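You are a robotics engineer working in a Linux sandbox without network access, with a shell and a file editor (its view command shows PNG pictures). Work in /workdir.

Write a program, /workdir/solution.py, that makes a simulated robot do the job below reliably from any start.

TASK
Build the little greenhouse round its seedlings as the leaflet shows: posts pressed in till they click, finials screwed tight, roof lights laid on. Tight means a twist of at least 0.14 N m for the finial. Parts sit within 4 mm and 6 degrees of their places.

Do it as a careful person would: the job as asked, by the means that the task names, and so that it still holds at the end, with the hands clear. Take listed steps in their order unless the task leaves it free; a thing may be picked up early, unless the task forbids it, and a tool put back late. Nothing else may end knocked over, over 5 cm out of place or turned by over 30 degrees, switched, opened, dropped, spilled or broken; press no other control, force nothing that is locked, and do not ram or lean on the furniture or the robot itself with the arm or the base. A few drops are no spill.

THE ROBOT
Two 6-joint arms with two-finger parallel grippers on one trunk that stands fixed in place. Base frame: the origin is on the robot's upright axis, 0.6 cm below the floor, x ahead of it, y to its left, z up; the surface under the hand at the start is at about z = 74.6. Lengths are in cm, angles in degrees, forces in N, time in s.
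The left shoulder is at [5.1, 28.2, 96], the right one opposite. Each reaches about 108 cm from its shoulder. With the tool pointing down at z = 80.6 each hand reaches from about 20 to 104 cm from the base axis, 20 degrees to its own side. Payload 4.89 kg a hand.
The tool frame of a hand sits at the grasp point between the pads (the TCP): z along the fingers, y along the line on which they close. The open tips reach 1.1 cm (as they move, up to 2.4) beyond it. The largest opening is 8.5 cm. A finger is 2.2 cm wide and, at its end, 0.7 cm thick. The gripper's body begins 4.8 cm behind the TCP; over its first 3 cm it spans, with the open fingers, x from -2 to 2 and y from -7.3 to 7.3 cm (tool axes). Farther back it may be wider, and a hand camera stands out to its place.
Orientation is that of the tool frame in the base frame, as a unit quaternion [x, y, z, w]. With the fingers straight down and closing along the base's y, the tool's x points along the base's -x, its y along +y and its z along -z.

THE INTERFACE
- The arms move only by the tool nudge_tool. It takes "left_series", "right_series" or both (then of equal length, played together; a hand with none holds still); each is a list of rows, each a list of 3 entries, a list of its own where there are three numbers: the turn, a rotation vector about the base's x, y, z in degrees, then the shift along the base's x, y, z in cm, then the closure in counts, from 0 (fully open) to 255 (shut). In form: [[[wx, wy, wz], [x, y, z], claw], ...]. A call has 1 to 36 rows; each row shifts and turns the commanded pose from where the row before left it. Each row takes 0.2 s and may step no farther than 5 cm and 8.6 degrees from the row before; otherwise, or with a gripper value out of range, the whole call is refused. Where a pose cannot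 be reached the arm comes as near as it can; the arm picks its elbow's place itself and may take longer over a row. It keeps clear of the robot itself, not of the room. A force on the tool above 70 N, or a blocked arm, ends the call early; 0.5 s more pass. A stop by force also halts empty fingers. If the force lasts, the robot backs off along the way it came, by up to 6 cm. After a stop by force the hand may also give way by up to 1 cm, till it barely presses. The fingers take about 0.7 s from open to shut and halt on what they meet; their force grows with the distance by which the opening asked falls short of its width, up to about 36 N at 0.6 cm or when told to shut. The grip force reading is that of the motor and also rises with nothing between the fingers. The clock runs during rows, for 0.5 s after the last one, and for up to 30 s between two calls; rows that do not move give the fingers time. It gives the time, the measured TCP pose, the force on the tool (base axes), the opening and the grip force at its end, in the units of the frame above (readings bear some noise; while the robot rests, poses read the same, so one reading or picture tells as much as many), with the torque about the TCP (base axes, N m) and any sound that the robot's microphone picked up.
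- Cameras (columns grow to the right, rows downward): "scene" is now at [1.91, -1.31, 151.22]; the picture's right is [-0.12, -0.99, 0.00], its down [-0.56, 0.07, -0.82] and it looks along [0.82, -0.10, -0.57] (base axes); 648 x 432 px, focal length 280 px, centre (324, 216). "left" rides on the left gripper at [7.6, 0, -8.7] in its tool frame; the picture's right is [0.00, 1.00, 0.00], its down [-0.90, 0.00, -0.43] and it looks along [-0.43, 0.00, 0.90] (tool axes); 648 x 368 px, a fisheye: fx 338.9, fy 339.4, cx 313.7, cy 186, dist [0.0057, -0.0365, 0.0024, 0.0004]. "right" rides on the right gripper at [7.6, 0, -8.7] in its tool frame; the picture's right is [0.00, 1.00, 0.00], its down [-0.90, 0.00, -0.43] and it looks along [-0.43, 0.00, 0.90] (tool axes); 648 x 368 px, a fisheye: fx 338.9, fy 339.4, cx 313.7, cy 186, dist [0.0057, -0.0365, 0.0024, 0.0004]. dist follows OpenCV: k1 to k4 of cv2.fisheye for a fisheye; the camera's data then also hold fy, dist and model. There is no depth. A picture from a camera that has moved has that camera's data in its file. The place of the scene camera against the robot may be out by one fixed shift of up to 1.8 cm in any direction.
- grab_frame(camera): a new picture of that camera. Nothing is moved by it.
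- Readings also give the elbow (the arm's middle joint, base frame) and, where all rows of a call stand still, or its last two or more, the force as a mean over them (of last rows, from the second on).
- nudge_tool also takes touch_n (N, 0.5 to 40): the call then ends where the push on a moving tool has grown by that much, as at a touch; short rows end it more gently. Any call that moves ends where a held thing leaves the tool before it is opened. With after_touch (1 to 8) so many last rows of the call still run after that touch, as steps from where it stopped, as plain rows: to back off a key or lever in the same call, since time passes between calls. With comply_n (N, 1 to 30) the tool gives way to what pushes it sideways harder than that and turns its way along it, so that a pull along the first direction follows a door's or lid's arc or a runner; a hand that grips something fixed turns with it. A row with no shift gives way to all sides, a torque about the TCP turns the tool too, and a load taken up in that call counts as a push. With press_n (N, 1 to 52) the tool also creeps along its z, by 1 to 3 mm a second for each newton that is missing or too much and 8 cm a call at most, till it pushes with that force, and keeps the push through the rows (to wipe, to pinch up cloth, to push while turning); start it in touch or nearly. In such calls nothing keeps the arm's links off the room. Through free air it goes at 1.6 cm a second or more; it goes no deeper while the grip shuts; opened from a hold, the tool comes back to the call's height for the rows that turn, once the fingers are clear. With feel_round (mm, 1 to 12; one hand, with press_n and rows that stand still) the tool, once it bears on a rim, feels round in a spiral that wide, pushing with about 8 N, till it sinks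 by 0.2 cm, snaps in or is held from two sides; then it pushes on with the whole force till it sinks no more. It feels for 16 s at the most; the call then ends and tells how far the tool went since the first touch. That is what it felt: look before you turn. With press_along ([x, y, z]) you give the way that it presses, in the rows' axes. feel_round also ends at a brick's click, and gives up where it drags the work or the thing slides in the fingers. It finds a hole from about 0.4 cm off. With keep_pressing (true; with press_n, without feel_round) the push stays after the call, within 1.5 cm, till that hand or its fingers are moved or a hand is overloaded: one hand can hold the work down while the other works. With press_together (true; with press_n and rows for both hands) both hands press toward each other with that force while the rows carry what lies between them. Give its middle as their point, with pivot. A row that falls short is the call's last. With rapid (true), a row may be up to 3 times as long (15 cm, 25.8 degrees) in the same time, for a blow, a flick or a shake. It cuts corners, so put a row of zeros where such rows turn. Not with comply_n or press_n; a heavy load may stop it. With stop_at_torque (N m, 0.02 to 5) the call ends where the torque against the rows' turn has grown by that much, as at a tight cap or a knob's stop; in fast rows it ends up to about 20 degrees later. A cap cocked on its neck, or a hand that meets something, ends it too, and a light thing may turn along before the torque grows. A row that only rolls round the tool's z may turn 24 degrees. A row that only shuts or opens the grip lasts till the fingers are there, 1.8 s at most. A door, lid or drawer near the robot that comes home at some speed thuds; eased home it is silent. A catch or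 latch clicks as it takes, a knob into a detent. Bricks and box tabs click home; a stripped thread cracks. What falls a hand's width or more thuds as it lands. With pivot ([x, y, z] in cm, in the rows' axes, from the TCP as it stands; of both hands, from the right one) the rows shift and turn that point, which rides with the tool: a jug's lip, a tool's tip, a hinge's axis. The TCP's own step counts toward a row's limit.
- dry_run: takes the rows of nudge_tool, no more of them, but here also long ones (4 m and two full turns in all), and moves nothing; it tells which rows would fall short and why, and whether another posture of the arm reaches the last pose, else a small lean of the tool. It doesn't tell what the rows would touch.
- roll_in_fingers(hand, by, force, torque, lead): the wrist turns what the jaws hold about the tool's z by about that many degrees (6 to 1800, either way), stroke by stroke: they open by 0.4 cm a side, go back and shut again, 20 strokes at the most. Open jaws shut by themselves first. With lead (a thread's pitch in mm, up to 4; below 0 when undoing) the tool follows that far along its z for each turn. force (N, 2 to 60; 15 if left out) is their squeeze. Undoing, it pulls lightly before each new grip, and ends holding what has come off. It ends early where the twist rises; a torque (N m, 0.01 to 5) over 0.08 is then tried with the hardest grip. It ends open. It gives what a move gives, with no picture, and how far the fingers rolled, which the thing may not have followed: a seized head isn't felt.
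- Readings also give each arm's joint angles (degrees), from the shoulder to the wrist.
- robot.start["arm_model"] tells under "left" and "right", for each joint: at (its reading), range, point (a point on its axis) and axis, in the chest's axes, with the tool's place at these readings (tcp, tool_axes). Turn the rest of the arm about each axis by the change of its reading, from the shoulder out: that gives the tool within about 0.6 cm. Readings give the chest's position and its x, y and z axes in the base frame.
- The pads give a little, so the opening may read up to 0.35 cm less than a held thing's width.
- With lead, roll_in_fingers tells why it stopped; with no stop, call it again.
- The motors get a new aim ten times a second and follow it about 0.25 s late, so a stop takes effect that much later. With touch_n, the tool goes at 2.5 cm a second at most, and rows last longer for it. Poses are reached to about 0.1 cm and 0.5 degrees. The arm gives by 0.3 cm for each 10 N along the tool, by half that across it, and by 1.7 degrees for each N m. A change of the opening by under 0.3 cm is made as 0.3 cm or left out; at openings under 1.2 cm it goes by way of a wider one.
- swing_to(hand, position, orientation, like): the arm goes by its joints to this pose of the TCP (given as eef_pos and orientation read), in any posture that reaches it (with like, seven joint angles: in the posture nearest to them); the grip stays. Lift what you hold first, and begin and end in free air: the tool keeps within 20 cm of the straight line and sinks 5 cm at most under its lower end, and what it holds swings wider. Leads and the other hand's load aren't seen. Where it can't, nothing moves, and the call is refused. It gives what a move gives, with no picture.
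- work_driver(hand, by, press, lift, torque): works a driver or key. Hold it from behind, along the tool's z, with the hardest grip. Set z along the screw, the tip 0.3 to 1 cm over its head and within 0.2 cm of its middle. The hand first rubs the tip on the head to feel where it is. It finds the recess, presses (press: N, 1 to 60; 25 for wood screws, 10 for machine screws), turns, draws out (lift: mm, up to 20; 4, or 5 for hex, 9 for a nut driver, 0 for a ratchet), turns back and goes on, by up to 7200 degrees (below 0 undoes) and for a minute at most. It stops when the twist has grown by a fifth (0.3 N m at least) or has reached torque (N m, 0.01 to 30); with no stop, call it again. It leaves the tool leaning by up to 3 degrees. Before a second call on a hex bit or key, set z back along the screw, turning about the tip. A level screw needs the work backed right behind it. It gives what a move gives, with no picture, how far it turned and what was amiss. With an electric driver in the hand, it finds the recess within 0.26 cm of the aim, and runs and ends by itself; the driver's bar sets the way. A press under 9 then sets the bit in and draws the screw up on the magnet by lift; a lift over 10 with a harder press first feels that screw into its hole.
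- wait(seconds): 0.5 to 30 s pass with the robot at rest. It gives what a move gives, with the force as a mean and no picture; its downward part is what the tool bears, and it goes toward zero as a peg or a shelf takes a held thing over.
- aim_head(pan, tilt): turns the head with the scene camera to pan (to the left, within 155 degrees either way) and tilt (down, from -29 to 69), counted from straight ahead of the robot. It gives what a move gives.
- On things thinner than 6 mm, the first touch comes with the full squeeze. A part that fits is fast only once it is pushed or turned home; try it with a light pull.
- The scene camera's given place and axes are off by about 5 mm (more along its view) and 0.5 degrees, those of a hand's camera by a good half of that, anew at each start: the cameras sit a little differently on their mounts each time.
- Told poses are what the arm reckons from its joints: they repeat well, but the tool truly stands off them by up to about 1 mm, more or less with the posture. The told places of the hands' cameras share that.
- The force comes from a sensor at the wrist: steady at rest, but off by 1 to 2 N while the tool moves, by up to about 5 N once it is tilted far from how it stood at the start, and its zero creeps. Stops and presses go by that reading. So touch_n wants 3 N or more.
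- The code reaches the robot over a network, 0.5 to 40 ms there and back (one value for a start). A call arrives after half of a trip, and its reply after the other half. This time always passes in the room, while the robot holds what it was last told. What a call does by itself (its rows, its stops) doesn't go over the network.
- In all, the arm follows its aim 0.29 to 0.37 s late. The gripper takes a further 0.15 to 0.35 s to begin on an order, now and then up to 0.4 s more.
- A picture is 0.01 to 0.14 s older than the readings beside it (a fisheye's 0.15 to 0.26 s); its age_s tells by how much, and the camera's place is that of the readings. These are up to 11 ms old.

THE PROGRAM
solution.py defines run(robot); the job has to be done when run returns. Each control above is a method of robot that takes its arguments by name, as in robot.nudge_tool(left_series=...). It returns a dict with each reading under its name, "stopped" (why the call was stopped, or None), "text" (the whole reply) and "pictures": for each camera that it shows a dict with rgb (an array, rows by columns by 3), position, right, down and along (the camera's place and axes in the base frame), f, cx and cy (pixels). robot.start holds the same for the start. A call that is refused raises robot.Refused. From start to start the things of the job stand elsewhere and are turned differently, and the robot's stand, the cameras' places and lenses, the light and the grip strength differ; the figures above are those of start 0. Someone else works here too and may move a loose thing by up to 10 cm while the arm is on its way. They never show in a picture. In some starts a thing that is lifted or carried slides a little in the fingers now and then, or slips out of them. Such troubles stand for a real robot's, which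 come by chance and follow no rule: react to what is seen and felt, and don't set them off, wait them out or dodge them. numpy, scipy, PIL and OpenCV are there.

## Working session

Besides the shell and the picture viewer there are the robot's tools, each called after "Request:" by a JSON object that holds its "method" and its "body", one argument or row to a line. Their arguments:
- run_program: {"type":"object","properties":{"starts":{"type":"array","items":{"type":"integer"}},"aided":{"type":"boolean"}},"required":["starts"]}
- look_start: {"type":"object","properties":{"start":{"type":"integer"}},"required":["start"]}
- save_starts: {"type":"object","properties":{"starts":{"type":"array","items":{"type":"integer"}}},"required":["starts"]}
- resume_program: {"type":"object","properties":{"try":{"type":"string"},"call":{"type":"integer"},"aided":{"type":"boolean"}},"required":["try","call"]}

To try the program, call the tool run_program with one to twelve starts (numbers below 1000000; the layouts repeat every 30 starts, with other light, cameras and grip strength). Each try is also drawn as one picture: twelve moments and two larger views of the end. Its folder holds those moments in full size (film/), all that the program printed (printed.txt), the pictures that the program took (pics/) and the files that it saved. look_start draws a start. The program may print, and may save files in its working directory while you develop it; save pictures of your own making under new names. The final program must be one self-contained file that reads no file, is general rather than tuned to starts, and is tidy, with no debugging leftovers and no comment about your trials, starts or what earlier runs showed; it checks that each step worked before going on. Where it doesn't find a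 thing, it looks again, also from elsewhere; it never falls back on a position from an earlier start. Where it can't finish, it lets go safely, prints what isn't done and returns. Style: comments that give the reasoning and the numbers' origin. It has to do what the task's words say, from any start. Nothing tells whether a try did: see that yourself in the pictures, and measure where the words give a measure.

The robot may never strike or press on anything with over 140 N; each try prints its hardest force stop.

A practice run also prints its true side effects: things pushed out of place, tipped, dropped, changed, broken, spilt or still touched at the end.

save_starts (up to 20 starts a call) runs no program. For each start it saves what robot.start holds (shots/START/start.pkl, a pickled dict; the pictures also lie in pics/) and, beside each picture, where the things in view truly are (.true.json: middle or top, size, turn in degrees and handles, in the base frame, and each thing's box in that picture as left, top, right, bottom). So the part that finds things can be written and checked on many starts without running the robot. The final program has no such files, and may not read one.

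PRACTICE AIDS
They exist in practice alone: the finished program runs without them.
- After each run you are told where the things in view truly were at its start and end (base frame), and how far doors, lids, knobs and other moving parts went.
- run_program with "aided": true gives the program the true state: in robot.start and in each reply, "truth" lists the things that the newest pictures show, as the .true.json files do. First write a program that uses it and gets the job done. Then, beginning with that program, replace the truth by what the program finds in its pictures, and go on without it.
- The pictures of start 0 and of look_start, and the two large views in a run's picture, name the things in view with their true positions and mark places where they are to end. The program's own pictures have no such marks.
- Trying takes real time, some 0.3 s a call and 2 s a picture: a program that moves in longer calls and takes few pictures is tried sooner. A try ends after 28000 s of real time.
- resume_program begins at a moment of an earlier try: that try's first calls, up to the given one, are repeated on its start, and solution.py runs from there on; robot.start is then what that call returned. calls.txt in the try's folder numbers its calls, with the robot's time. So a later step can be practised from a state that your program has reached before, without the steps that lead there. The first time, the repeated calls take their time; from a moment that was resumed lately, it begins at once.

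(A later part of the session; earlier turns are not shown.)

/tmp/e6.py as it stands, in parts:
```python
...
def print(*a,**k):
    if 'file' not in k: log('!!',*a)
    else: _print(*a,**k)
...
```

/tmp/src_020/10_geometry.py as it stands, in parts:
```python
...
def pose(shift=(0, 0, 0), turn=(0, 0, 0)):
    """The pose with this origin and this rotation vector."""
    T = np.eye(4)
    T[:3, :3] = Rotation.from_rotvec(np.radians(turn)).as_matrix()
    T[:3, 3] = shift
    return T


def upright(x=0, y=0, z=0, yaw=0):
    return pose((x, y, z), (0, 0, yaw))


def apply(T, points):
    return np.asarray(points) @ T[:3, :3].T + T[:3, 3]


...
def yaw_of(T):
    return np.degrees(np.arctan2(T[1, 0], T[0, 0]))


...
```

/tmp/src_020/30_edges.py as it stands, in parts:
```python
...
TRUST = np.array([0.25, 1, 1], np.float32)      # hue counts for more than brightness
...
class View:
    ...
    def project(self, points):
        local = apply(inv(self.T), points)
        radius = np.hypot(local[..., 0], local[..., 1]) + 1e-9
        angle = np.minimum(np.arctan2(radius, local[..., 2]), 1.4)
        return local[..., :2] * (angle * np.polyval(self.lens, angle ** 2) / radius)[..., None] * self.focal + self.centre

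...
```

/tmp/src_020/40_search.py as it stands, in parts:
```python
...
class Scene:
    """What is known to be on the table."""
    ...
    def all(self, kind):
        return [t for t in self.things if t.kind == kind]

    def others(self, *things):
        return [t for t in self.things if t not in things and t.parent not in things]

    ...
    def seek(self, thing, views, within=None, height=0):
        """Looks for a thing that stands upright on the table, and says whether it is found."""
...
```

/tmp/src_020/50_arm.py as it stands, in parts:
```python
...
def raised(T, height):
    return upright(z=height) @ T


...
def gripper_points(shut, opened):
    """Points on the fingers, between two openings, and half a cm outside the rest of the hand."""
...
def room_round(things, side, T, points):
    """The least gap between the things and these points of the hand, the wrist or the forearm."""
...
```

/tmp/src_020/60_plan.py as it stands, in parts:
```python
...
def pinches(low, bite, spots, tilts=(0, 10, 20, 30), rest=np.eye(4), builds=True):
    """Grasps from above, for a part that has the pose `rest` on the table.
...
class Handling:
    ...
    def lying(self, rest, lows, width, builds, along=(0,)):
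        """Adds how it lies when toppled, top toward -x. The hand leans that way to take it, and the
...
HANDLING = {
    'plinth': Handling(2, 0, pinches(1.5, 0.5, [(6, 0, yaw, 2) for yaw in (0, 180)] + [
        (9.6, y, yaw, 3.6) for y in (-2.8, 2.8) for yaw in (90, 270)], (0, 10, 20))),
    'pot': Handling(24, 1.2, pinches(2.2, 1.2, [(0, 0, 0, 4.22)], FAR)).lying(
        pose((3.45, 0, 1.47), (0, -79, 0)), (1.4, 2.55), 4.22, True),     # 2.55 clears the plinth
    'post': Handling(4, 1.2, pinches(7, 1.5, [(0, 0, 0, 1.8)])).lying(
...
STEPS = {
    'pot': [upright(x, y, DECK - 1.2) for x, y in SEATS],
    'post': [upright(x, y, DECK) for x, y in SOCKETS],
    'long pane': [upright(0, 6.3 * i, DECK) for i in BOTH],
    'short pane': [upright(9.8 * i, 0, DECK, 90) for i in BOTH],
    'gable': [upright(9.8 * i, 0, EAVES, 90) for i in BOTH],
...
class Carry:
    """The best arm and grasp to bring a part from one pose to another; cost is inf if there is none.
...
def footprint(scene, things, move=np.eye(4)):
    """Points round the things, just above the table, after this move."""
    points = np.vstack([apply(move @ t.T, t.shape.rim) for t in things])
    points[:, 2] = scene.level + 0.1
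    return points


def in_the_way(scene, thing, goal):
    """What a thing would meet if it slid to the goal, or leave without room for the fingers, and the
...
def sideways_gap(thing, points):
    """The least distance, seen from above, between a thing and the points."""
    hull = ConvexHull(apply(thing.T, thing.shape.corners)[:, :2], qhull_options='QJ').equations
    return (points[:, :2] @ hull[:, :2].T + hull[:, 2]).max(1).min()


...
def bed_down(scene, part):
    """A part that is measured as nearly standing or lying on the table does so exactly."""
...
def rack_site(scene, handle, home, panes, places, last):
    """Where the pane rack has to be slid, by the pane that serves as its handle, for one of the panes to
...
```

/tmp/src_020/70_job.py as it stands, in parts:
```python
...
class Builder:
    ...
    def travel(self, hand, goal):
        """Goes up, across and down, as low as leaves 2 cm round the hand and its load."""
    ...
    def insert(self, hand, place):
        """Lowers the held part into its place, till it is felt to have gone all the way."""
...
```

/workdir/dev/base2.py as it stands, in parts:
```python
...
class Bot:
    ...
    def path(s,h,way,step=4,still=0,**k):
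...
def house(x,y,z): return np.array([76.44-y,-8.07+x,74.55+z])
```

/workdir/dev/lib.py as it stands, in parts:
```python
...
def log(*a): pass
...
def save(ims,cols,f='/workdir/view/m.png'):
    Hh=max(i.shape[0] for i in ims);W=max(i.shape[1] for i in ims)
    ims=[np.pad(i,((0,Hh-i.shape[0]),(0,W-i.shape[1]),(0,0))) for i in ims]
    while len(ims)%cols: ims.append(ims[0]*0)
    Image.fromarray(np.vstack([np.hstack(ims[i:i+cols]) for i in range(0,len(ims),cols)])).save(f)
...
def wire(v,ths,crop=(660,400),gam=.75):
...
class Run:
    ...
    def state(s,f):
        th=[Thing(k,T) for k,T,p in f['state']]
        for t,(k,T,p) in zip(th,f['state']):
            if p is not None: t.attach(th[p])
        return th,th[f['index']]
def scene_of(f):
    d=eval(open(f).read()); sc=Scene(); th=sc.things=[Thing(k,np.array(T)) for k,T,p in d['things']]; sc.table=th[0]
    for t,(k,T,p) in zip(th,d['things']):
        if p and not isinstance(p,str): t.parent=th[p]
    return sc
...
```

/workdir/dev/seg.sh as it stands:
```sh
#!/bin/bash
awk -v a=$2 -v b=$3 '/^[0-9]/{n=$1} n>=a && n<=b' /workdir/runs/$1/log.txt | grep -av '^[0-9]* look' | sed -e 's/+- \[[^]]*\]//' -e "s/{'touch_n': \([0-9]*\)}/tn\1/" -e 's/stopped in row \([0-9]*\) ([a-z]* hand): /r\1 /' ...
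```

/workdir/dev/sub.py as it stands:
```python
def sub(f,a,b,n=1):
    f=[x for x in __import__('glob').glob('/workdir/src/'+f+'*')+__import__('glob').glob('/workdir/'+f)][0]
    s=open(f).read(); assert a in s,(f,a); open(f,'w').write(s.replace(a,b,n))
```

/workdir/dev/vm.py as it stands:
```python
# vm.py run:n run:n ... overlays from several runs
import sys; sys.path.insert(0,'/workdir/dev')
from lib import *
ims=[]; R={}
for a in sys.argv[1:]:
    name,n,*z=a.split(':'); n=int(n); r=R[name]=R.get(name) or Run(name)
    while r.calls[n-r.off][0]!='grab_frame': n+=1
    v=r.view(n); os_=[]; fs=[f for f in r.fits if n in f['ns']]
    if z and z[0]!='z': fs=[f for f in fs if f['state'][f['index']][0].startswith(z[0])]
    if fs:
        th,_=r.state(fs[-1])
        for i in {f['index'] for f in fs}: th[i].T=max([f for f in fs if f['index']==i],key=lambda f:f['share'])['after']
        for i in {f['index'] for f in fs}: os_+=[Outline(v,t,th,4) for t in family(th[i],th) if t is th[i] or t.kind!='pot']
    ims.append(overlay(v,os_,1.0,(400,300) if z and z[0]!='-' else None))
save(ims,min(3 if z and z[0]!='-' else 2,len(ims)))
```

```bash
cd /workdir && (python dev/t9.py 0 1 2 3 4 5 6 7 8 9 > /tmp/a.txt 2>&1 &) ; python dev/t9.py 10 11 12 13 14 15 16 17 18 19 > /tmp/b.txt 2>&1; sleep 20; cat /tmp/a.txt /tmp/b.txt | sed -e 's/[lr]-\?[0-9]*\/[0-9]* //g'; diff /tmp/src_016/60_plan.py src/60_plan.py | head -150
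```

```text
== 0 site (-2,6|90) ['finial'] 15s clear (-4,32|-3) pot:post:long pane:RACK ('(-1,0|20)', []) short pane:gable:beam:finial:roof light:18s
== 1 site (-2,2|15) [] 3s pot:post:long pane:RACK ('(-3,-1|0)', []) short pane:gable:beam:finial:roof light:5s
== 2 site (-14,2|-0) ['beam', 'finial'] 10s clear (-5,-49|-6) clear (-6,-22|-5) pot:post:long pane:RACK ('(0,0|-50)', []) short pane:RACK ('(0,0|0)', []) gable:beam:finial:roof light:16s
== 3 site (-8,4|-15) ['beam'] 6s clear (8,-47|58) pot:post:long pane:short pane:gable:beam:finial:relay (-7,26|1)roof light:12s
== 4 site (-12,0|-30) ['beam', 'finial'] 11s clear (22,-44|-88) clear (1,7|3) pot:post:long pane:RACK ('(1,-1|20)', []) short pane:gable:beam:finial:roof light:16s
== 5 site (0,0|0) [] 3s pot:post:long pane:short pane:gable:beam:finial:relay (-13,-1|7)roof light:5s
== 6 site (-10,4|15) ['beam'] 7s clear (20,43|-85) pot:post:long pane:RACK ('(0,0|20)', []) short pane:gable:beam:finial:relay (-5,1|-1)roof light:12s
== 7 site (-12,2|-0) ['beam', 'gable'] 12s clear (22,-54|-15) clear (26,18|-88) pot:post:long pane:RACK ('(-1,0|-50)', []) short pane:RACK ('(0,0|0)', []) gable:beam:finial:roof light:20s
== 8 site (-6,8|15) ['gable'] 12s clear (0,24|-93) pot:post:long pane:short pane:gable:beam:finial:relay (-28,3|5)roof light:16s
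== 9 site (0,0|-0) [] 3s pot:post:long pane:RACK ('(0,0|20)', []) short pane:gable:beam:finial:relay (-3,-3|-3)relay (-31,1|-4)roof light:6s
== 10 site (-10,2|-0) ['beam', 'gable'] 10s clear (2,-47|36) clear (28,22|-115) pot:post:long pane:RACK ('(1,1|50)', []) short pane:RACK ('(-1,1|-0)', []) gable:beam:finial:roof light:20s
== 11 site (-16,6|-15) ['beam', 'pot'] 7s clear (7,-55|49) clear (12,38|1) pot:post:long pane:RACK ('(1,0|30)', []) short pane:RACK ('(0,0|0)', []) gable:beam:finial:relay (2,-12|1)roof light:16s
== 12 site (-10,0|-0) ['beam', 'gable', 'finial'] 15s clear (21,-48|60) clear (-4,9|-0) clear (1,-11|3) pot:post:long pane:RACK ('(0,0|20)', []) short pane:gable:beam:finial:roof light:20s
== 13 site (-4,-2|-15) [] 13s pot:post:long pane:RACK ('(1,0|40)', []) short pane:RACK ('(-1,-2|-10)', []) gable:beam:finial:roof light:17s
== 14 site (-2,2|-15) [] 2s pot:post:long pane:short pane:gable:beam:finial:roof light:3s
== 15 site (-14,-2|0) ['beam', 'finial'] 10s clear (0,-22|-7) clear (17,-12|4) pot:post:long pane:RACK ('(0,0|10)', []) short pane:gable:beam:finial:roof light:14s
== 16 site (0,0|-0) [] 2s pot:post:long pane:short pane:gable:beam:finial:roof light:relay (-23,-0|83)4s
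== 17 site (-6,4|75) ['beam', 'gable'] 10s clear (-2,22|-0) clear (-11,-37|0) pot:post:long pane:RACK ('(-1,0|-50)', []) short pane:RACK ('(-1,-1|-10)', []) gable:beam:finial:roof light:17s
== 18 site (-10,2|0) ['beam'] 8s clear (7,-39|62) pot:post:long pane:RACK ('(-2,1|20)', []) short pane:gable:beam:finial:roof light:11s
== 19 site (-10,4|30) ['beam'] 8s clear (10,-48|58) pot:post:long pane:RACK ('(-1,0|20)', []) short pane:gable:beam:finial:roof light:11s
3a4,28
> class Grasp:
>     """The tool's pose against a part, the part's width there, and whether it can be fitted when so held."""
> 
>     def __init__(self, T, width, tilt, builds):
>         self.T, self.width, self.tilt, self.builds = T, width, tilt, builds
> 
> 
> def pinches(low, bite, spots, tilts=(0, 10, 20, 30), rest=np.eye(4), builds=True):
>     """Grasps from above, for a part that has the pose `rest` on the table.
> 
>     low:   the height that the finger tips go down to.
>     bite:  how far above the tips it is pinched.
>     spots: where it can be pinched: x, y, the side that the camera is on, and its width there.
>     tilts: how far the hand may lean toward that side.
>     """
>     grasps = []
>     for (x, y, yaw, width), tilt in itertools.product(spots, tilts):
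>         T, tip = upright(x, y, 0, yaw + 180) @ pose(turn=(0, -tilt, 0)) @ DOWN, tip_reach(width)
>         # As the hand leans, a shallow pinch moves toward the pads' lower corner.
>         T[:2, 3] -= T[:2, :3] @ (max(0, 1.1 - bite) * np.clip(tilt / 30, -1, 1), 0, tip - bite)
>         T[2, 3] = low + abs(T[2, :3]) @ (1.1, 0, tip)
>         grasps.append(Grasp(inv(rest) @ T, width, tilt, builds))
>     return grasps
> 
> 
9,11d33
<     low:   the height above its foot that the finger tips go down to.
<     bite:  how far above the tips it is pinched.
<     spots: where it can be pinched: x, y, the side that the camera is on, and its width there.
14,15c36,37
<     def __init__(self, folds, entry, low, bite, spots, tilts=(0, 10, 20, 30)):
<         self.entry = entry
---
>     def __init__(self, folds, entry, grasps):
>         self.entry, self.grasps, self.rests = entry, grasps, []
17,26c39,47
<         self.grasps, self.widths, self.tilts = [], [], []
<         for (x, y, yaw, width), tilt in itertools.product(spots, tilts):
<             # Tilting about the closing line brings the wrist nearer; a shallow pinch then
<             # moves toward the pads' lower corner.
<             T, tip = upright(x, y, 0, yaw + 180) @ pose(turn=(0, -tilt, 0)) @ DOWN, tip_reach(width)
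<             T[:2, 3] -= T[:2, :3] @ (max(0, 1.1 - bite) * min(1, tilt / 30), 0, tip - bite)
<             T[2, 3] = low + abs(T[2, :3]) @ (1.1, 0, tip)
<             self.grasps.append(T)
<             self.widths.append(width)
<             self.tilts.append(tilt)
---
> 
>     def lying(self, rest, lows, width, builds, along=(0,)):
>         """Adds how it lies when toppled, top toward -x. The hand leans that way to take it, and the
>         other way to stand it up; held otherwise, it can only be laid down elsewhere."""
>         self.rests = [upright(yaw=yaw) @ rest for yaw in range(0, 360, 45)]
>         self.grasps += pinches(lows[0], 0.55, [(0, 0, 0, width)], (-40, -50), rest, builds)
>         for low, x in itertools.product(lows, along):
>             self.grasps += pinches(low, 0.55, [(x, 0, yaw, width) for yaw in (0, 180)], (0, 20, 40), rest, False)
>         return self
30c51
< FAR = (0, 10, 20, 30, 40, 50)
---
> FAR = (0, 10, 20, 30, 40, 50)           # leaning brings the wrist nearer
33,42c54,70
<     'plinth': Handling(2, 0, 1.5, 0.5, [(6, 0, yaw, 2) for yaw in (0, 180)] + [
<         (9.6, y, yaw, 3.6) for y in (-2.8, 2.8) for yaw in (90, 270)], (0, 10, 20)),
<     'pot': Handling(24, 1.2, 2.2, 1.2, [(0, 0, 0, 4.22)], FAR),
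<     'post': Handling(4, 1.2, 7.0, 1.5, [(0, 0, 0, 1.8)]),
<     'long pane': Handling(2, 10, 7.0, 1.5, [(5.75, 0, 0, 0.4)], ENDWAYS),
<     'short pane': Handling(2, 10, 7.0, 1.5, [(2.25, 0, 0, 0.4)], ENDWAYS),
<     'gable': Handling(2, 0.8, 1.4, 1.4, [(1.5, 0, 0, 1.8)]),
<     'beam': Handling(2, 1.9, 0.15, 0.4, [(3.2, 0, 0, 2.4)]),
<     'finial': Handling(24, 0.9, 0.15, 0.45, [(0, 0, 0, 2.2)], FAR),
<     'roof light': Handling(2, 1.2, 1.38, 0.65, [(0, 0, yaw, 1.47) for yaw in range(0, 180, 30)], FAR),
---
>     'plinth': Handling(2, 0, pinches(1.5, 0.5, [(6, 0, yaw, 2) for yaw in (0, 180)] + [
>         (9.6, y, yaw, 3.6) for y in (-2.8, 2.8) for yaw in (90, 270)], (0, 10, 20))),
>     'pot': Handling(24, 1.2, pinches(2.2, 1.2, [(0, 0, 0, 4.22)], FAR)).lying(
>         pose((3.45, 0, 1.47), (0, -79, 0)), (1.4, 2.55), 4.22, True),     # 2.55 clears the plinth
>     'post': Handling(4, 1.2, pinches(7, 1.5, [(0, 0, 0, 1.8)])).lying(
>         pose((8, 0, 0.9), (0, -90, 0)), (0.3, 1.15), 1.8, True, (-1.4, 0.8, 3, 5.2, 7.4)),
>     'long pane': Handling(2, 10, pinches(7, 1.5, [(5.75, 0, 0, 0.4)], ENDWAYS)),
>     'short pane': Handling(2, 10, pinches(7, 1.5, [(2.25, 0, 0, 0.4)], ENDWAYS)),
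>     'gable': Handling(2, 0.8, pinches(1.4, 1.4, [(1.5, 0, 0, 1.8)])).lying(
>         pose((6.35, 0, 0.9), (0, -90, 0)) @ upright(yaw=90), (0.2,), 0.6, False),     # by its stud
>     'beam': Handling(2, 1.9, pinches(0.15, 0.4, [(3.2, 0, 0, 2.4)]) + pinches(
>         0.3, 0.4, [(x, 0, 0, 2.4) for x in (-10, -6.5, -3.2, 0, 6.5, 10)], (0, 20), builds=False)),
>     # A finial is screwed about the tool's axis, so that has to be its own.
>     'finial': Handling(24, 0.9, pinches(0.15, 0.45, [(0, 0, 0, 2.2)], FAR[:1])
>                        + pinches(0.15, 0.45, [(0, 0, 0, 2.2)], FAR[1:], builds=False)).lying(
>         pose((0.67, 0, 1.61), (0, -123, 0)), (0.3, 1.3), 2.2, False),
>     'roof light': Handling(2, 1.2, pinches(1.38, 0.65, [(0, 0, yaw, 1.47) for yaw in range(0, 180, 30)], FAR)),
43a72,73
> # The hand can't turn a finial over that far above the table, but let go at 30 degrees it rights itself.
> HANDLING['finial'].rests += [upright(yaw=yaw) @ pose((0, 0, 0.42), (0, -30, 0)) for yaw in range(0, 360, 45)]
64,66c94,98
<     result = np.empty((len(poses), 2, len(handling.grasps), len(handling.turns)), np.float32)
<     for g, (grasp, pinch_tilt) in enumerate(zip(handling.grasps, handling.tilts)):
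<         T = raised(poses @ grasp, max(APPROACH, handling.entry + 2) if building else APPROACH)
---
>     result = np.full((len(poses), 2, len(handling.grasps), len(handling.turns)), np.inf, np.float32)
>     for g, grasp in enumerate(handling.grasps):
>         if building and not grasp.builds:
>             continue
>         T = raised(poses @ grasp.T, max(APPROACH, handling.entry + 2) if building else APPROACH)
70c102,103
<             cost = (tilt / 25) ** 2 + abs(pinch_tilt) / 40 + abs(roll) / 300 + 1.5 * ramp(stretch, 76, 80) ** 2
---
>             cost = (tilt / 25) ** 2 + abs(grasp.tilt) / 40 + abs(roll) / 300 + 1.5 * ramp(stretch, 76, 80) ** 2
>             cost += not grasp.builds
73,74c106
<             # A finial is screwed about the tool's axis, so that has to be its own.
<             result[:, a, g] = np.inf if building and kind == 'finial' and pinch_tilt else cost
---
>             result[:, a, g] = cost
78c110
< def crowding(things, side, T, width, slack):
---
> def crowding(things, side, place, grasp, slack):
80,82c112,115
<     points = arm_points(side, T, gripper_points(width, width + 2 * slack))
<     gap = gaps([t for t in things if t.kind != 'table'], points).min()
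<     return np.inf if gap < 0.12 or gaps(things[:1], points).min() < 0.1 else 3 * ramp(gap, 1.2, 0) ** 2
---
>     table, *rest = things
>     T, points = place @ grasp.T, gripper_points(grasp.width, grasp.width + 2 * slack)
>     gap = room_round(rest, side, T, points)
>     return np.inf if gap < 0.12 or room_round([table], side, T, points) < 0.1 else 3 * ramp(gap, 1.2, 0) ** 2
95a129,134
> def best_turn(scene, part, T, costs, a, g, slack=0.7):
>     """Which turn of a part at T suits arm a and grasp g best, given the efforts, and at what cost."""
>     handling, things, side = HANDLING[part.kind], scene.others(part), list(SIDES.values())[a]
>     return cheapest(costs[a, g], lambda t: crowding(things, side, T @ handling.turns[t], handling.grasps[g], slack))
> 
> 
101c140
<         handling, things = HANDLING[part.kind], scene.others(part)
---
>         handling = HANDLING[part.kind]
108,112c147,148
<             def room(T, slack):
<                 return crowding(things, list(SIDES.values())[a], T @ handling.grasps[g], handling.widths[g], slack)
< 
<             take = cheapest(costs[0][a, g], lambda t: room(start @ handling.turns[t], 0.7))
<             put = take if slide else cheapest(costs[1][a, g], lambda t: room(end @ handling.turns[t], 0.5))
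---
>             take = best_turn(scene, part, start, costs[0], a, g)
>             put = take if slide else best_turn(scene, part, end, costs[1], a, g, 0.5)
117,121c153,159
<         index, self.cost = cheapest(least + [[0.7 * (name != busy)] for name in SIDES], extra)
<         if index:
<             self.arm = list(SIDES)[index[0]]
```

```bash
cd /workdir && dev/seg.sh 020_start126 520 576 220 | grep -v '^ fit' | grep -v '^fallen' | cut -c1-200 | head -90; grep -a '^fallen' runs/020_start126/log.txt | head -14
```

```text
520 r 8 [-2.8 -0.1 8.52] 0 p [67.0 -16.41 108.69] F [0.2 -0.1 -0.5] w 8.48
522 r 8 [-8.8 12.04 -0.01] 0 p [58.18 -4.39 108.66] F [0.0 0.2 -0.6] w 8.48
524 r 12 [15.42 -23.98 0.02] 0 p [73.57 -28.27 108.66] F [0.3 0.0 -0.6] w 8.48
526 r 9 [2.83 12.14 -17.78] 0 p [76.4 -16.2 90.88] F [0.3 0.0 -0.5] w 8.48
528 r 9 [-5.12 12.07 -0. ] 0 p [71.34 -4.41 93.39] F [-5.0 -8.4 47.5] w 8.67
530 r 12 [8.91 -23.72 -2.51] 0 p [80.13 -27.79 88.37] F [0.3 0.1 -0.4] w 8.48
532 r 14 [-6.07 -28.19 20.31] 0 p [74.08 -55.94 108.75] F [-0.1 0.2 -0.8] w 8.48
534 r 9 [19.26 0.72 -1.97] 0 p [93.37 -55.21 106.8] F [0.6 -0.1 -0.7] w 8.48
536 r 12 [-1.75 28.01 -0.02] 0 p [91.64 -27.21 106.72] F [0.7 -0.5 -1.1] w 8.48
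538 r 8 [-15.3 0.22 1.96] 0 p [76.31 -27.06 108.74] F [0.3 0.2 -0.5] w 8.48
540 r 15 [-38.31 -4.94 -2.74] 0 p [38.06 -31.97 105.94] F [0.1 0.2 -0.3] w 8.48
541 l 15 [36.63 -18.93 2.69] 0 p [74.65 12.98 108.6] F [0.0 -0.6 -0.2] w 8.53
543 l 8 [15.32 -0.17 -1.82] 0 p [89.95 12.83 106.85] F [1.3 -0.3 -0.4] w 8.53
545 l 13 [-10.57 -32.02 -5.97] 0 p [79.35 -19.15 100.87] F [1.7 -0.5 0.2] w 8.53
547 l 7 [-11.66 0.16 5.91] 0 p [67.63 -18.94 106.74] F [0.7 -0.3 0.6] w 8.53
!! a finial is not seen; trying again
>> find_again finial[69.95 -16.44 92.76]
549 l 5 [-3.59 2.57 1.56] 0 p [64.1 -16.41 108.33] F [0.3 -0.3 0.8] w 8.53
551 l 7 [-5.9 12.04 0.35] 0 p [58.19 -4.36 108.68] F [0.6 -0.9 0.2] w 8.53
553 l 10 [1.28 -24.01 -4.4 ] 0 p [59.43 -28.41 104.26] F [1.1 0.2 0.2] w 8.53
555 l 10 [13.43 12.16 -13.36] 0 p [72.91 -15.83 93.58] F [0.2 7.4 46.7] w 8.63
557 l 10 [-2.33 11.58 -2.7 ] 0 p [70.88 -5.58 93.04] F [1.1 1.2 5.0] w 8.61 stops so far: 1 the hardest at 82 N r10 the force on the tool passed its limit at 82 N (the readings are from after the stop
!! r10 the force on the tool passed its limit at 82 N (the readings are from after the stop); the commanded pose is now the measured one; trying again
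>> find_again finial[74.99 -16.29 77.32]
558 l 8 [-5.45 -10.67 14.63] 0 p [65.3 -16.2 107.46] F [1.2 -0.8 -0.1] w 8.53 stops so far: 1 the hardest at 82 N
560 l 7 [-2.79 11.95 1.22] 0 p [62.58 -4.22 108.72] F [-0.2 -0.8 0.4] w 8.53 stops so far: 1 the hardest at 82 N
562 l 11 [-1.33 -24.03 -6.03] 0 p [61.15 -28.23 102.74] F [1.5 0.2 0.0] w 8.53 stops so far: 1 the hardest at 82 N
>> install finial [-9.8 0. 18.1]|0
>> set_aside finial[75.1 -16.24 77.35] 
!! the finial cannot be brought within reach; trying again
>> find_again finial[75.1 -16.24 77.35]
564 l 7 [4.4 12.03 4.93] 0 p [65.61 -16.19 107.66] F [0.6 0.0 0.3] w 8.53 stops so far: 1 the hardest at 82 N
566 l 7 [-2.99 11.99 1.02] 0 p [62.63 -4.18 108.65] F [-0.2 -1.1 0.2] w 8.53 stops so far: 1 the hardest at 82 N
568 l 11 [-1.27 -24.02 -5.96] 0 p [61.28 -28.24 102.67] F [1.4 0.0 -0.2] w 8.53 stops so far: 1 the hardest at 82 N
>> install finial [-9.8 0. 18.1]|0
>> set_aside finial[74.92 -16.25 77.3 ] 
!! the finial cannot be brought within reach; giving up
!! Not finished since the finial cannot be brought within reach. Still to be fitted: 2 x finial 2 x roof light.
>> find_again finial[74.92 -16.25 77.3 ]
570 l 7 [4.08 12.03 5. ] 0 p [65.34 -16.17 107.67] F [0.8 0.1 -0.9] w 8.53 stops so far: 1 the hardest at 82 N
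572 l 7 [-2.91 11.96 1.01] 0 p [62.49 -4.2 108.68] F [0.0 0.3 0.3] w 8.53 stops so far: 1 the hardest at 82 N
574 l 10 [1.21 -24.01 -4.4 ] 0 p [63.62 -28.2 104.25] F [1.9 -0.4 0.1] w 8.53 stops so far: 1 the hardest at 82 N
576 l 22 [-25.62 60.2 1.75] 0 p [38.04 31.96 105.95] F [0.2 -0.1 -0.2] w 8.53 stops so far: 1 the hardest at 82 N
fallen finial 0.18751816746981712 0.4657898118615265 [ 75.31 -16.63  77.88] [ 0.67 -0.15  0.73]
fallen finial 0.18354441833333782 1.0 [ 74.86 -16.13  77.81] [-0.17  0.58  0.8 ]
fallen finial 0.17750014352262475 0.42467364472161057 [ 72.08 -14.98  82.05] [-0.45  0.42  0.78]
fallen finial 0.16834471747923285 0.9800300024042775 [ 73.86 -16.25  78.42] [-0.88 -0.11  0.45]
fallen finial 0.1641328027352225 0.6831451034540981 [ 72.24 -14.94  82.4 ] [0.05 0.25 0.97]
fallen finial 0.15174082047715554 0.4126368619817088 [ 72.79 -15.44  80.8 ] [ 0.39 -0.48 -0.79]
fallen finial 0.1189376053325507 0.5720454576138249 [ 72.71 -14.92  81.03] [-0.09  0.94 -0.32]
fallen finial 0.1036371423420484 0.8262324562628285 [ 73.66 -15.52  78.86] [-0.61  0.79  0.06]
fallen finial 0.09756417261420729 0.7218866371162871 [ 68.54 -12.56  81.09] [-0.01 -0.79  0.62]
fallen finial 0.0909344140173899 0.9253015880565169 [ 68.58 -11.83  80.13] [ 0.03 -0.27 -0.96]
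fallen finial 0.0794391904349089 0 [71.94  0.02 79.09] [-0.23 -0.4  -0.89]
fallen finial 0.07284481946036718 0 [ 70.62 -14.86  75.89] [-0.08 -0.44 -0.89]
fallen finial 0.1404202314445828 0.5814537210296228 [ 73.05 -13.89  81.81] [-0.34  0.27  0.9 ]
fallen finial 0.12950323343126277 0.7679140659669065 [ 74.73 -15.94  78.16] [-0.57  0.04  0.82]
```

```bash
cd /workdir && python dev/vm.py 020_start126:521:- 020_start126:523:- 020_start126:555:- 020_start126:559:-
```

```text
(no output)
```

View /workdir/view/m.png

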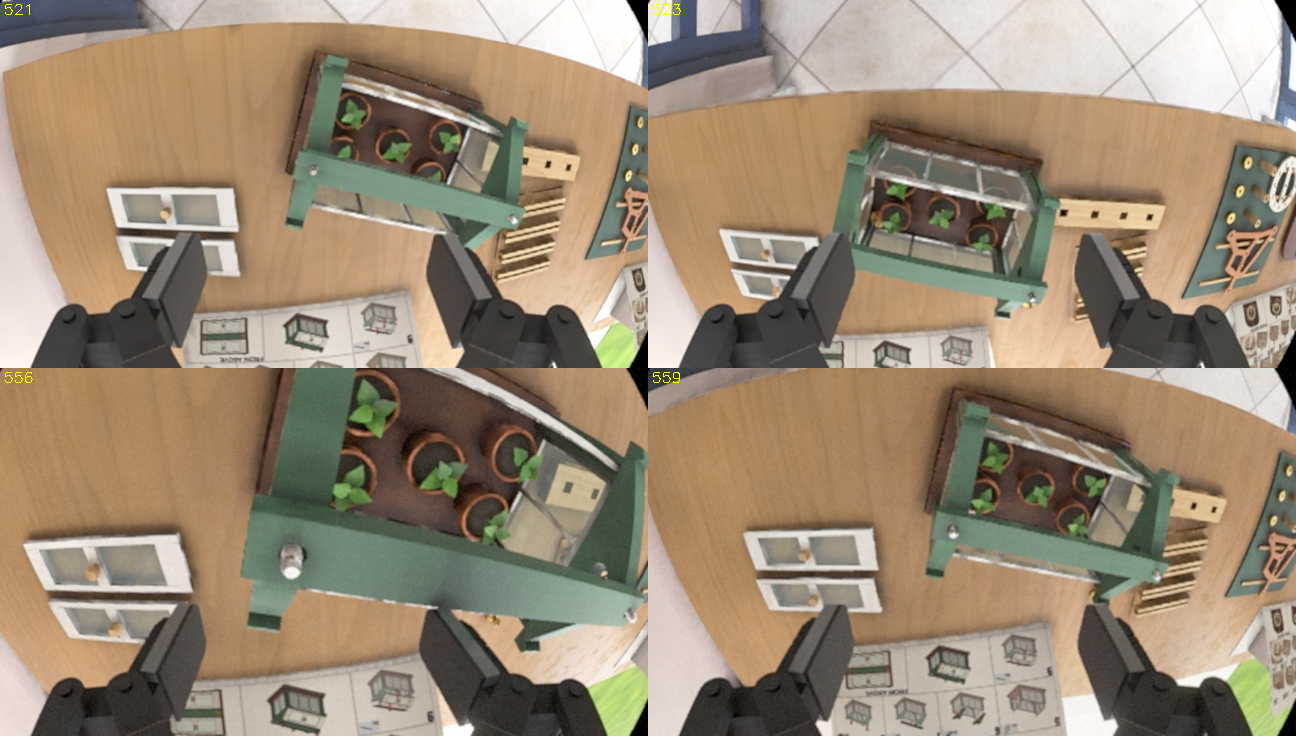

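```bash
cd /workdir && grep -a -h -A3 '^inspect pot' runs/020_start12[0236]/log.txt | grep -a 'fit.* pot' | sed -e 's/+- \[[^]]*\]//' -e 's/  */ /g' | head -70
```

```text
 fit 102 pot [ 0.03 -0.05 0.23 0.39 1.43 -0. ] share 0.84/0.83 of 75
 fit 124 pot [ 0.02 0.08 0.16 -0.48 1.38 -0.01] share 0.73/0.76 of 75
 fit 124 pot [-0.13 0.06 0.51 0.18 1.96 -0.15] share 0.81/0.62 of 77
 fit 144 pot [ 0.01 0.05 0.07 -0.15 0.8 -0.01] share 0.69/0.71 of 73
 fit 144 pot [-0.14 -0.08 0.47 1.24 2.13 0.03] share 0.82/0.63 of 75
 fit 144 pot [ 0.02 -0.08 -0.11 0.56 1.09 0. ] share 0.71/0.73 of 143
 fit 144 pot [-0.03 -0.14 0.38 0.51 1.75 0.06] share 0.73/0.65 of 142
 fit 167 pot [ 0.02 -0.02 0.19 0.12 1.07 -0. ] share 0.73/0.71 of 73
 fit 167 pot [ 0.03 -0.01 -0.73 0.24 5.02 -0.02] share 0.84/0.73 of 59
 fit 167 pot [-0.03 -0.07 0.34 0.6 0.54 -0.01] share 0.72/0.71 of 152
 fit 167 pot [-0.16 -0.02 0.34 1.47 2.42 -0.05] share 0.73/0.67 of 147
 fit 190 pot [ 0.01 0.03 0.1 0. 0.72 -0.01] share 0.73/0.76 of 73
 fit 190 pot [-0.01 -0.1 0.7 -0.35 -2.34 0.14] share 0.80/0.62 of 77
 fit 91 pot [ 0.04 0.02 0.29 -0.31 0.97 0.01] share 0.70/0.61 of 73
 fit 91 pot [-0.04 -0.13 0.59 -0.61 0.96 0.26] share 0.80/0.59 of 75
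 fit 91 pot [ 0.04 0.01 0.28 -0.43 0.96 0.02] share 0.76/0.71 of 145
 fit 91 pot [ 0.06 -0.05 0.3 -1.46 0.73 0.25] share 0.80/0.69 of 149
 fit 113 pot [-0.01 0.05 0.21 -0.41 0.12 0. ] share 0.68/0.66 of 68
 fit 113 pot [-0.18 -0.05 0.66 0.48 4.5 0.06] share 0.77/0.68 of 75
 fit 135 pot [ 0.01 0.01 0.13 -0.24 -0.05 0.01] share 0.64/0.59 of 71
 fit 135 pot [-0.01 -0.16 0.56 -0.15 0.39 -0.14] share 0.78/0.55 of 80
 fit 135 pot [ 0.02 -0.01 0.29 0.08 1.19 0.01] share 0.73/0.69 of 145
 fit 135 pot [-0.02 -0.03 0.31 -0.23 1.72 0.22] share 0.78/0.67 of 147
 fit 158 pot [ 0.01 0.02 0.19 -0.28 0.42 -0.01] share 0.69/0.66 of 68
 fit 158 pot [ 0.01 -0.12 0.6 -0.35 -1.44 -0.05] share 0.74/0.60 of 73
 fit 177 pot [ 0. 0.06 0.38 -0.47 0.17 0. ] share 0.69/0.61 of 73
 fit 177 pot [-0.04 -0.01 0.67 0.28 0.23 0.07] share 0.71/0.58 of 75
 fit 177 pot [ 0.02 0.04 0.26 -0.29 0.71 0.01] share 0.69/0.67 of 142
 fit 177 pot [ 0. 0.06 0.26 -0.15 1.12 0.04] share 0.72/0.64 of 142
 fit 93 pot [ 0.02 -0.02 0.18 0.07 0.64 -0. ] share 0.67/0.65 of 73
 fit 93 pot [-0.06 0.01 0.36 -0.04 0.65 -0.04] share 0.77/0.60 of 75
 fit 114 pot [ 0.02 -0.01 0.16 -0.03 0.61 0. ] share 0.66/0.68 of 73
 fit 114 pot [-0.11 0.19 0.58 0.99 0.68 -0.17] share 0.83/0.67 of 77
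 fit 114 pot [-0. -0.01 0.17 -0.07 0.46 0.01] share 0.68/0.71 of 150
 fit 114 pot [-0.11 0.2 0.45 0.83 1.48 0. ] share 0.77/0.72 of 152
 fit 135 pot [ 0.01 0.02 0.03 0.05 0.67 -0. ] share 0.71/0.75 of 73
 fit 135 pot [-0.03 0.07 -0.13 1.15 2.48 -0.05] share 0.79/0.68 of 72
 fit 154 pot [ 0.01 -0.06 0.23 0.35 0.75 -0. ] share 0.67/0.66 of 75
 fit 154 pot [-0.09 -0.03 0.62 -0.47 0.23 -0.07] share 0.69/0.59 of 75
 fit 174 pot [ 0.03 0.01 0.15 -0.05 0.48 0. ] share 0.55/0.62 of 73
 fit 174 pot [-0.15 -0.14 0.49 -1.41 1.08 -0.06] share 0.73/0.61 of 76
 fit 174 pot [ 0.04 0.01 0.22 0.17 0.2 -0. ] share 0.69/0.70 of 147
 fit 174 pot [ 0.17 0.1 0.28 0.94 -2.05 0.1 ] share 0.74/0.70 of 143
 fit 73 pot [ 0.02 -0.05 0.22 0.29 0.99 0.01] share 0.73/0.70 of 74
 fit 73 pot [-0.1 -0.02 0.43 0.69 1.12 0.14] share 0.73/0.59 of 75
 fit 92 pot [ 0. -0.01 -0.06 0.04 0.52 0. ] share 0.72/0.73 of 71
 fit 92 pot [ 0.06 -0.03 -0.56 0.49 3.47 -0.01] share 0.72/0.65 of 70
 fit 112 pot [0.02 0.01 0.09 0.15 0.98 0. ] share 0.68/0.70 of 73
 fit 112 pot [-0.24 -0.1 0.44 0.73 3.28 -0.13] share 0.79/0.55 of 76
 fit 112 pot [-0.06 -0.01 0.45 0.37 -0.28 0. ] share 0.63/0.64 of 154
 fit 112 pot [-0.16 -0.04 0.49 0.29 1.17 0.03] share 0.65/0.58 of 152
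 fit 112 pot [-0.05 -0.06 0.4 0.7 0.75 0.01] share 0.64/0.60 of 228
 fit 112 pot [-0.14 -0.02 0.4 1.69 1.84 0.18] share 0.64/0.56 of 221
 fit 144 pot [ 0.03 -0.01 0.16 0.27 1.04 0. ] share 0.66/0.68 of 74
 fit 144 pot [-0.11 -0.12 0.31 -0.58 2.59 0.07] share 0.77/0.58 of 77
 fit 165 pot [ 0.02 -0.01 0.16 0.14 0.56 0. ] share 0.63/0.64 of 72
 fit 165 pot [-0.09 0.1 0.59 1.02 -0.47 0.09] share 0.75/0.63 of 75
 fit 165 pot [ 0.02 -0.06 0.17 0.38 0.03 -0.01] share 0.69/0.70 of 145
 fit 165 pot [ 0.2 -0.01 -0.16 2.55 -0.97 0.06] share 0.77/0.72 of 146
 fit 189 pot [ 0.01 0.03 0.06 -0.17 1.17 0. ] share 0.63/0.65 of 74
 fit 189 pot [-0.16 0.07 0.48 1.51 1.31 0.07] share 0.80/0.57 of 76
 fit 189 pot [ 0.01 -0.03 0.33 0.42 0.1 0. ] share 0.67/0.67 of 152
 fit 189 pot [ 0.22 -0.19 -0.17 0.8 -0.39 0.1 ] share 0.68/0.58 of 143
```

```bash
cd /workdir && python dev/vm.py 020_start126:112:pot 020_start126:114:pot 020_start126:116:pot 020_start122:91:pot 020_start122:135:pot 020_start120:144:pot
```

```text
(no output)
```

View /workdir/view/m.png

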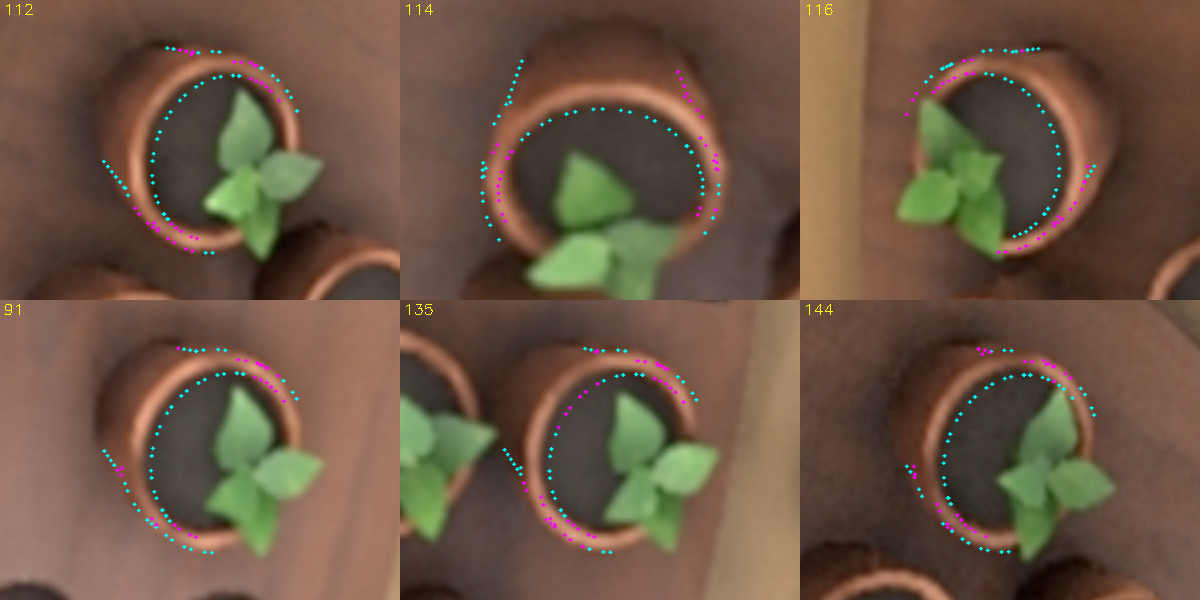

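```bash
cd /workdir && cat dev/sub.py && cat > /tmp/p.py <<'E'
import sys; sys.path.insert(0,'/workdir/dev')
from sub import sub
sub('70',"""        hand.closure = 0
        self.travel(hand, T)
""","""        while room_round(self.scene.things[1:], hand.side, T, gripper_points(8.5, 8.5)) < 2:
            T = raised(T, 1)
        hand.closure = 0
        self.travel(hand, T)
""")
sub('70',"""        pivot = 2.5 if 'pane' in part.kind else 1       # a pane is held far off its middle
""","""        # A pane is held far off its middle; a finial has to stay on the tool's axis.
        pivot = 2.5 if 'pane' in part.kind else 0 if part.kind == 'finial' else 1
""")
sub('70',"""            # The least that a part can ride up on is a gable's lip, 0.65 cm high.
            if seen and norm(off.mean(0)) < 0.36 and norm(off, axis=1).max() < 0.6:
""","""            # A pot can only ride up on its seat's rim, 1.2 cm high; other parts even on a gable's lip, 0.65 cm high.
            ledge = 1.2 if part.kind == 'pot' else 0.65
            if seen and norm(off.mean(0)) < 0.56 * ledge and norm(off, axis=1).max() < 0.92 * ledge:
""")
sub('60',"""        loose = other.kind in STEPS and not other.parent
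        if least < min(1, before - 0.05) or loose and after < min(3.2, before - 0.05):
""","""        loose = other.kind in STEPS and not other.parent
        # The emptied post rack may stand too close to the pane rack, and may then be nudged a little.
        margin = -1.5 if other.kind == 'post rack' and thing.kind == 'pane rack' else 1
        if least < min(margin, before - 0.05) or loose and after < min(3.2, before - 0.05):
""")
sub('60',"""            cost = 4 * len(met) + Carry(scene, handle, handle.T, poses[i] @ inv(start) @ handle.T, slide=True).cost / 3
""","""            cost = 4 * len(met) + 6 * max(0, 1 - sideways_gap(scene.all('post rack')[0], swept))
            cost += Carry(scene, handle, handle.T, poses[i] @ inv(start) @ handle.T, slide=True).cost / 3
""")
sub('60',"""pinches(1.4, 1.4, [(1.5, 0, 0, 1.8)])).lying(
""","""pinches(1.4, 1.4, [(1.5, 0, 0, 1.8)])
                      + pinches(1.95, 1.2, [(1.5, 0, 0, 1.8)])).lying(      # 1.95 clears the post rack
""")
sub('60',"""    foot = footprint(scene, [part])
    near = [t for t in scene.others(part) if t.kind in STEPS and not t.parent and sideways_gap(t, foot) < 5]
    near.sort(key=lambda t: sideways_gap(t, foot))
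    return next((t for t in [part, *near] if Carry(scene, t, t.T, t.T).cost < np.inf), part)
""","""    foot, cleared = footprint(scene, [part]), copy.copy(scene)
    near = [t for t in scene.others(part) if t.kind in STEPS and not t.parent and sideways_gap(t, foot) < 5]
    near.sort(key=lambda t: sideways_gap(t, foot))
    cleared.things = scene.others(*near)
    if Carry(cleared, part, part.T, part.T).cost == np.inf:
        return part
    return next((t for t in [part, *near] if Carry(scene, t, t.T, t.T).cost < np.inf), part)
""")
sub('00',"import contextlib\n","import contextlib\nimport copy\n")
E
python /tmp/p.py; cat > dev/t28.py <<'E'
import sys; sys.path.insert(0,'/workdir/dev')
import lib
from lib import *
for f in sys.argv[1:]:
    sc=scene_of(f); house=sc.things[1]; rack=sc.all('pane rack')[0]
    panes=[t for t in sc.all('long pane') if t.parent is rack]; handle=min([t for t in sc.all('short pane')],key=lambda p:p.local[1,3])
    done=[t.local for t in sc.all('long pane') if t.parent is house]
    places=house.T@np.array([p for p in STEPS['long pane'] if not any(np.allclose(p,d) for d in done)])
    t0=time.time(); T=rack_site(sc,handle,rack.T,panes,places,False); met,sw=in_the_way(sc,rack,T)
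    print((T-rack.T)[:2,3],yaw_of(inv(rack.T)@T),[t.kind for t in met],[(k,sideways_gap(sc.all(k)[0],sw).round(2)) for k in ('post rack','leaflet','plinth')],time.time()-t0)
E
python dev/t28.py runs/020_start124/cp_279.txt runs/020_start131/cp_284.txt
```

```text
def sub(f,a,b,n=1):
    f=[x for x in __import__('glob').glob('/workdir/src/'+f+'*')+__import__('glob').glob('/workdir/'+f)][0]
    s=open(f).read(); assert a in s,(f,a); open(f,'w').write(s.replace(a,b,n))
[0. 0.] 20.0 [] [('post rack', np.float64(0.33)), ('leaflet', np.float64(1.48)), ('plinth', np.float64(6.19))] 7.352831602096558
[-1.  0.] 19.999999999999996 [] [('post rack', np.float64(0.08)), ('leaflet', np.float64(2.12)), ('plinth', np.float64(4.73))] 13.848413705825806
```

```bash
cd /workdir && cat > /tmp/p.py <<'E'
import sys; sys.path.insert(0,'/workdir/dev')
from sub import sub
sub('60',"""def shifts(T, xs, ys, yaws):
""","""def tell_ends(scene, part, views):
    \"\"\"Outlines tell neither the ends of a lying post apart, nor a lying finial from a standing one.
    The post's pale tenon does, and so does the finial's dark bore.\"\"\"
    def light(T, points):
        pixels = [view.project(apply(T, points))[None].astype(np.float32) for view in views]
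        return np.median([cv2.remap(view.image, p, None, cv2.INTER_LINEAR, borderMode=cv2.BORDER_REPLICATE)[..., 0]
                          for view, p in zip(views, pixels)]) / TRUST[0]

    if part.kind == 'post' and part.toppled:
        tenon = list(itertools.product([0.6], (-0.4, 0.4), (-0.5, -0.9)))
        log('ends', [light(T, tenon) for T in (part.T, part.T @ pose((0, 0, 10), (180, 0, 0)))])
        part.T = max(part.T, part.T @ pose((0, 0, 10), (180, 0, 0)), key=lambda T: light(T, tenon))
    if part.kind == 'finial':
        knurl = apply(part.T, (0, 0, 0.8))
        poses = [upright(*knurl[:2], scene.level, yaw) @ HANDLING['finial'].rests[0] for yaw in range(0, 360, 5)]
        dark = [light(T, [(0, 0, 0)]) for T in poses]
        log('ends', np.round(dark, 1))


def shifts(T, xs, ys, yaws):
""")
E
python /tmp/p.py; grep -a -n 'find_again \(finial\|post\)' runs/01[789]*/log.txt runs/020*/log.txt | wc -l
cat > dev/t30.py <<'E'
# all close three-view finds of finials / posts: the ends test
import sys; sys.path.insert(0,'/workdir/dev')
import lib
from lib import *
kind=sys.argv[1]; ims=[]
for d in sys.argv[2:]:
    r=Run(d.split('/')[-1]); G={}
    for f in r.fits:
        if len(f['ns'])==3 and f['state'][f['index']][0]==kind and f['T'][2,3]<100: G.setdefault(f['n'],[]).append(f)
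    for n,fs in G.items():
        f=max(fs,key=lambda f:f['share'])
        if f['share']<.45: continue
        th,p=r.state(f); sc=Scene(); sc.things=th; sc.table=th[0]; V=[r.view(k) for k in f['ns']]; p.T=f['after']
        if kind=='finial' and not sc.seek(p,V,3): continue
        bed_down(sc,p)
        if kind=='post' and not p.toppled: continue
        lib.log=lambda *a: print(d,n,*a[1:]); tell_ends(sc,p,V); lib.log=lambda *a: 0
        ims.append(wire(V[0],[p],(240,240)))
save(ims,6)
E
python dev/t30.py finial runs/01[789]* runs/020_start126
```

```text
116
runs/019_start10 332 [4.7 4.7 4.7 4.7 4.7 4.7 4.8 4.8 4.8 4.8 4.7 4.7 4.6 4.6 4.5 4.6 4.6 4.7 4.8 4.8 4.7 4.6 4.5 4.5 4.5 4.5 4.6 4.7 4.6 4.4 4.4 4.3 4.4 4.4 4.4 4.4 4.3 4.3 4.4 4.4 4.3 4.4 4.4 4.5 4.4 4.6 4.6 4.6 4.6
 4.6 4.6 4.5 4.4 4.5 4.5 4.5 4.5 4.5 4.6 4.6 4.6 4.6 4.6 4.7 4.7 4.7 4.7 4.7 4.7 4.8 4.7 4.7]
runs/019_start11 300 [4.6 4.6 4.6 4.6 4.6 4.6 4.6 4.6 4.6 4.6 4.6 4.6 4.6 4.6 4.6 4.7 4.7 4.7 4.8 4.8 4.8 4.8 4.8 4.7 4.6 4.5 4.3 4.3 4.3 4.4 4.5 4.5 4.4 4.3 4.2 4.2 4.2 4.2 4.1 4.2 4.2 4.2 4.2 4.1 4.2 4.2 4.3 4.3 4.4
 4.4 4.5 4.5 4.5 4.5 4.5 4.5 4.5 4.5 4.5 4.5 4.5 4.5 4.5 4.5 4.5 4.6 4.6 4.6 4.6 4.6 4.6 4.6]
runs/019_start13 497 [4.6 4.6 4.6 4.6 4.7 4.6 4.6 4.6 4.6 4.6 4.6 4.6 4.6 4.6 4.7 4.7 4.7 4.7 4.7 4.7 4.7 4.7 4.7 4.6 4.6 4.6 4.5 4.5 4.4 4.4 4.4 4.6 4.7 4.7 4.7 4.6 4.6 4.6 4.5 4.5 4.5 4.5 4.5 4.4 4.4 4.5 4.6 4.6 4.7
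 4.6 4.5 4.4 4.4 4.4 4.4 4.4 4.5 4.5 4.5 4.5 4.6 4.5 4.6 4.6 4.6 4.6 4.6 4.6 4.6 4.6 4.6 4.6]
runs/019_start13 534 [4.5 4.4 4.4 4.4 4.5 4.4 4.4 4.3 4.1 4.  4.1 4.2 4.2 4.2 4.2 4.2 4.2 4.2 4.2 4.1 4.  4.  4.  4.  3.9 3.7 3.6 3.5 3.5 3.6 3.9 4.1 4.2 4.3 4.3 4.3 4.3 4.2 4.1 4.  4.  4.2 4.3 4.3 4.3 4.3 4.3 4.4 4.4
 4.4 4.4 4.4 4.4 4.4 4.4 4.4 4.4 4.4 4.4 4.4 4.5 4.5 4.5 4.5 4.5 4.5 4.5 4.5 4.5 4.5 4.5 4.5]
runs/019_start13 564 [4.7 4.7 4.7 4.7 4.7 4.6 4.6 4.6 4.6 4.6 4.6 4.6 4.6 4.6 4.6 4.7 4.7 4.7 4.7 4.7 4.7 4.7 4.7 4.6 4.6 4.6 4.5 4.5 4.5 4.4 4.4 4.4 4.4 4.3 4.4 4.5 4.6 4.6 4.6 4.5 4.5 4.5 4.5 4.6 4.6 4.6 4.5 4.5 4.5
 4.5 4.5 4.5 4.5 4.5 4.5 4.6 4.6 4.7 4.7 4.7 4.8 4.8 4.8 4.8 4.8 4.8 4.7 4.7 4.7 4.7 4.7 4.7]
runs/019_start2 401 [4.3 4.3 4.2 4.3 4.4 4.5 4.4 4.2 4.  3.8 3.6 3.7 3.7 3.9 4.  4.1 4.1 4.1 4.1 4.1 4.  3.9 4.  4.1 4.2 4.2 4.3 4.3 4.3 4.3 4.3 4.3 4.3 4.3 4.3 4.4 4.4 4.5 4.5 4.6 4.6 4.6 4.6 4.6 4.6 4.5 4.5 4.5 4.5
 4.5 4.5 4.5 4.4 4.4 4.5 4.5 4.4 4.4 4.4 4.4 4.4 4.4 4.4 4.4 4.3 4.3 4.2 4.2 4.2 4.2 4.2 4.2]
runs/019_start2 435 [4.4 4.4 4.4 4.4 4.4 4.4 4.4 4.4 4.4 4.3 4.2 4.2 4.2 4.3 4.3 4.2 4.1 4.1 4.1 4.1 4.2 4.2 4.2 4.2 4.2 4.2 4.1 4.  4.  4.  4.  4.  4.  4.  4.  4.  4.  4.  4.  4.  4.  4.  4.  4.  4.  4.  4.  4.  4.
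 4.  4.  4.  4.  4.  4.  4.  4.  4.  4.  4.  4.  4.  3.9 4.  4.  4.  4.1 4.2 4.2 4.2 4.3 4.4]
runs/020_start126 493 [4.5 4.6 4.6 4.5 4.5 4.4 4.4 4.4 4.4 4.4 4.3 4.4 4.5 4.5 4.6 4.7 4.8 4.8 4.8 4.8 4.8 4.7 4.7 4.6 4.6 4.6 4.5 4.4 4.2 4.1 3.9 3.8 3.7 3.8 3.8 4.  4.  4.1 4.1 4.  3.9 3.8 3.6 3.5 3.3 3.  2.8 2.9 2.9
 2.9 3.1 3.3 3.8 3.9 3.9 4.  4.1 4.1 4.3 4.5 4.6 4.6 4.5 4.4 4.4 4.5 4.6 4.7 4.6 4.5 4.5 4.5]
```

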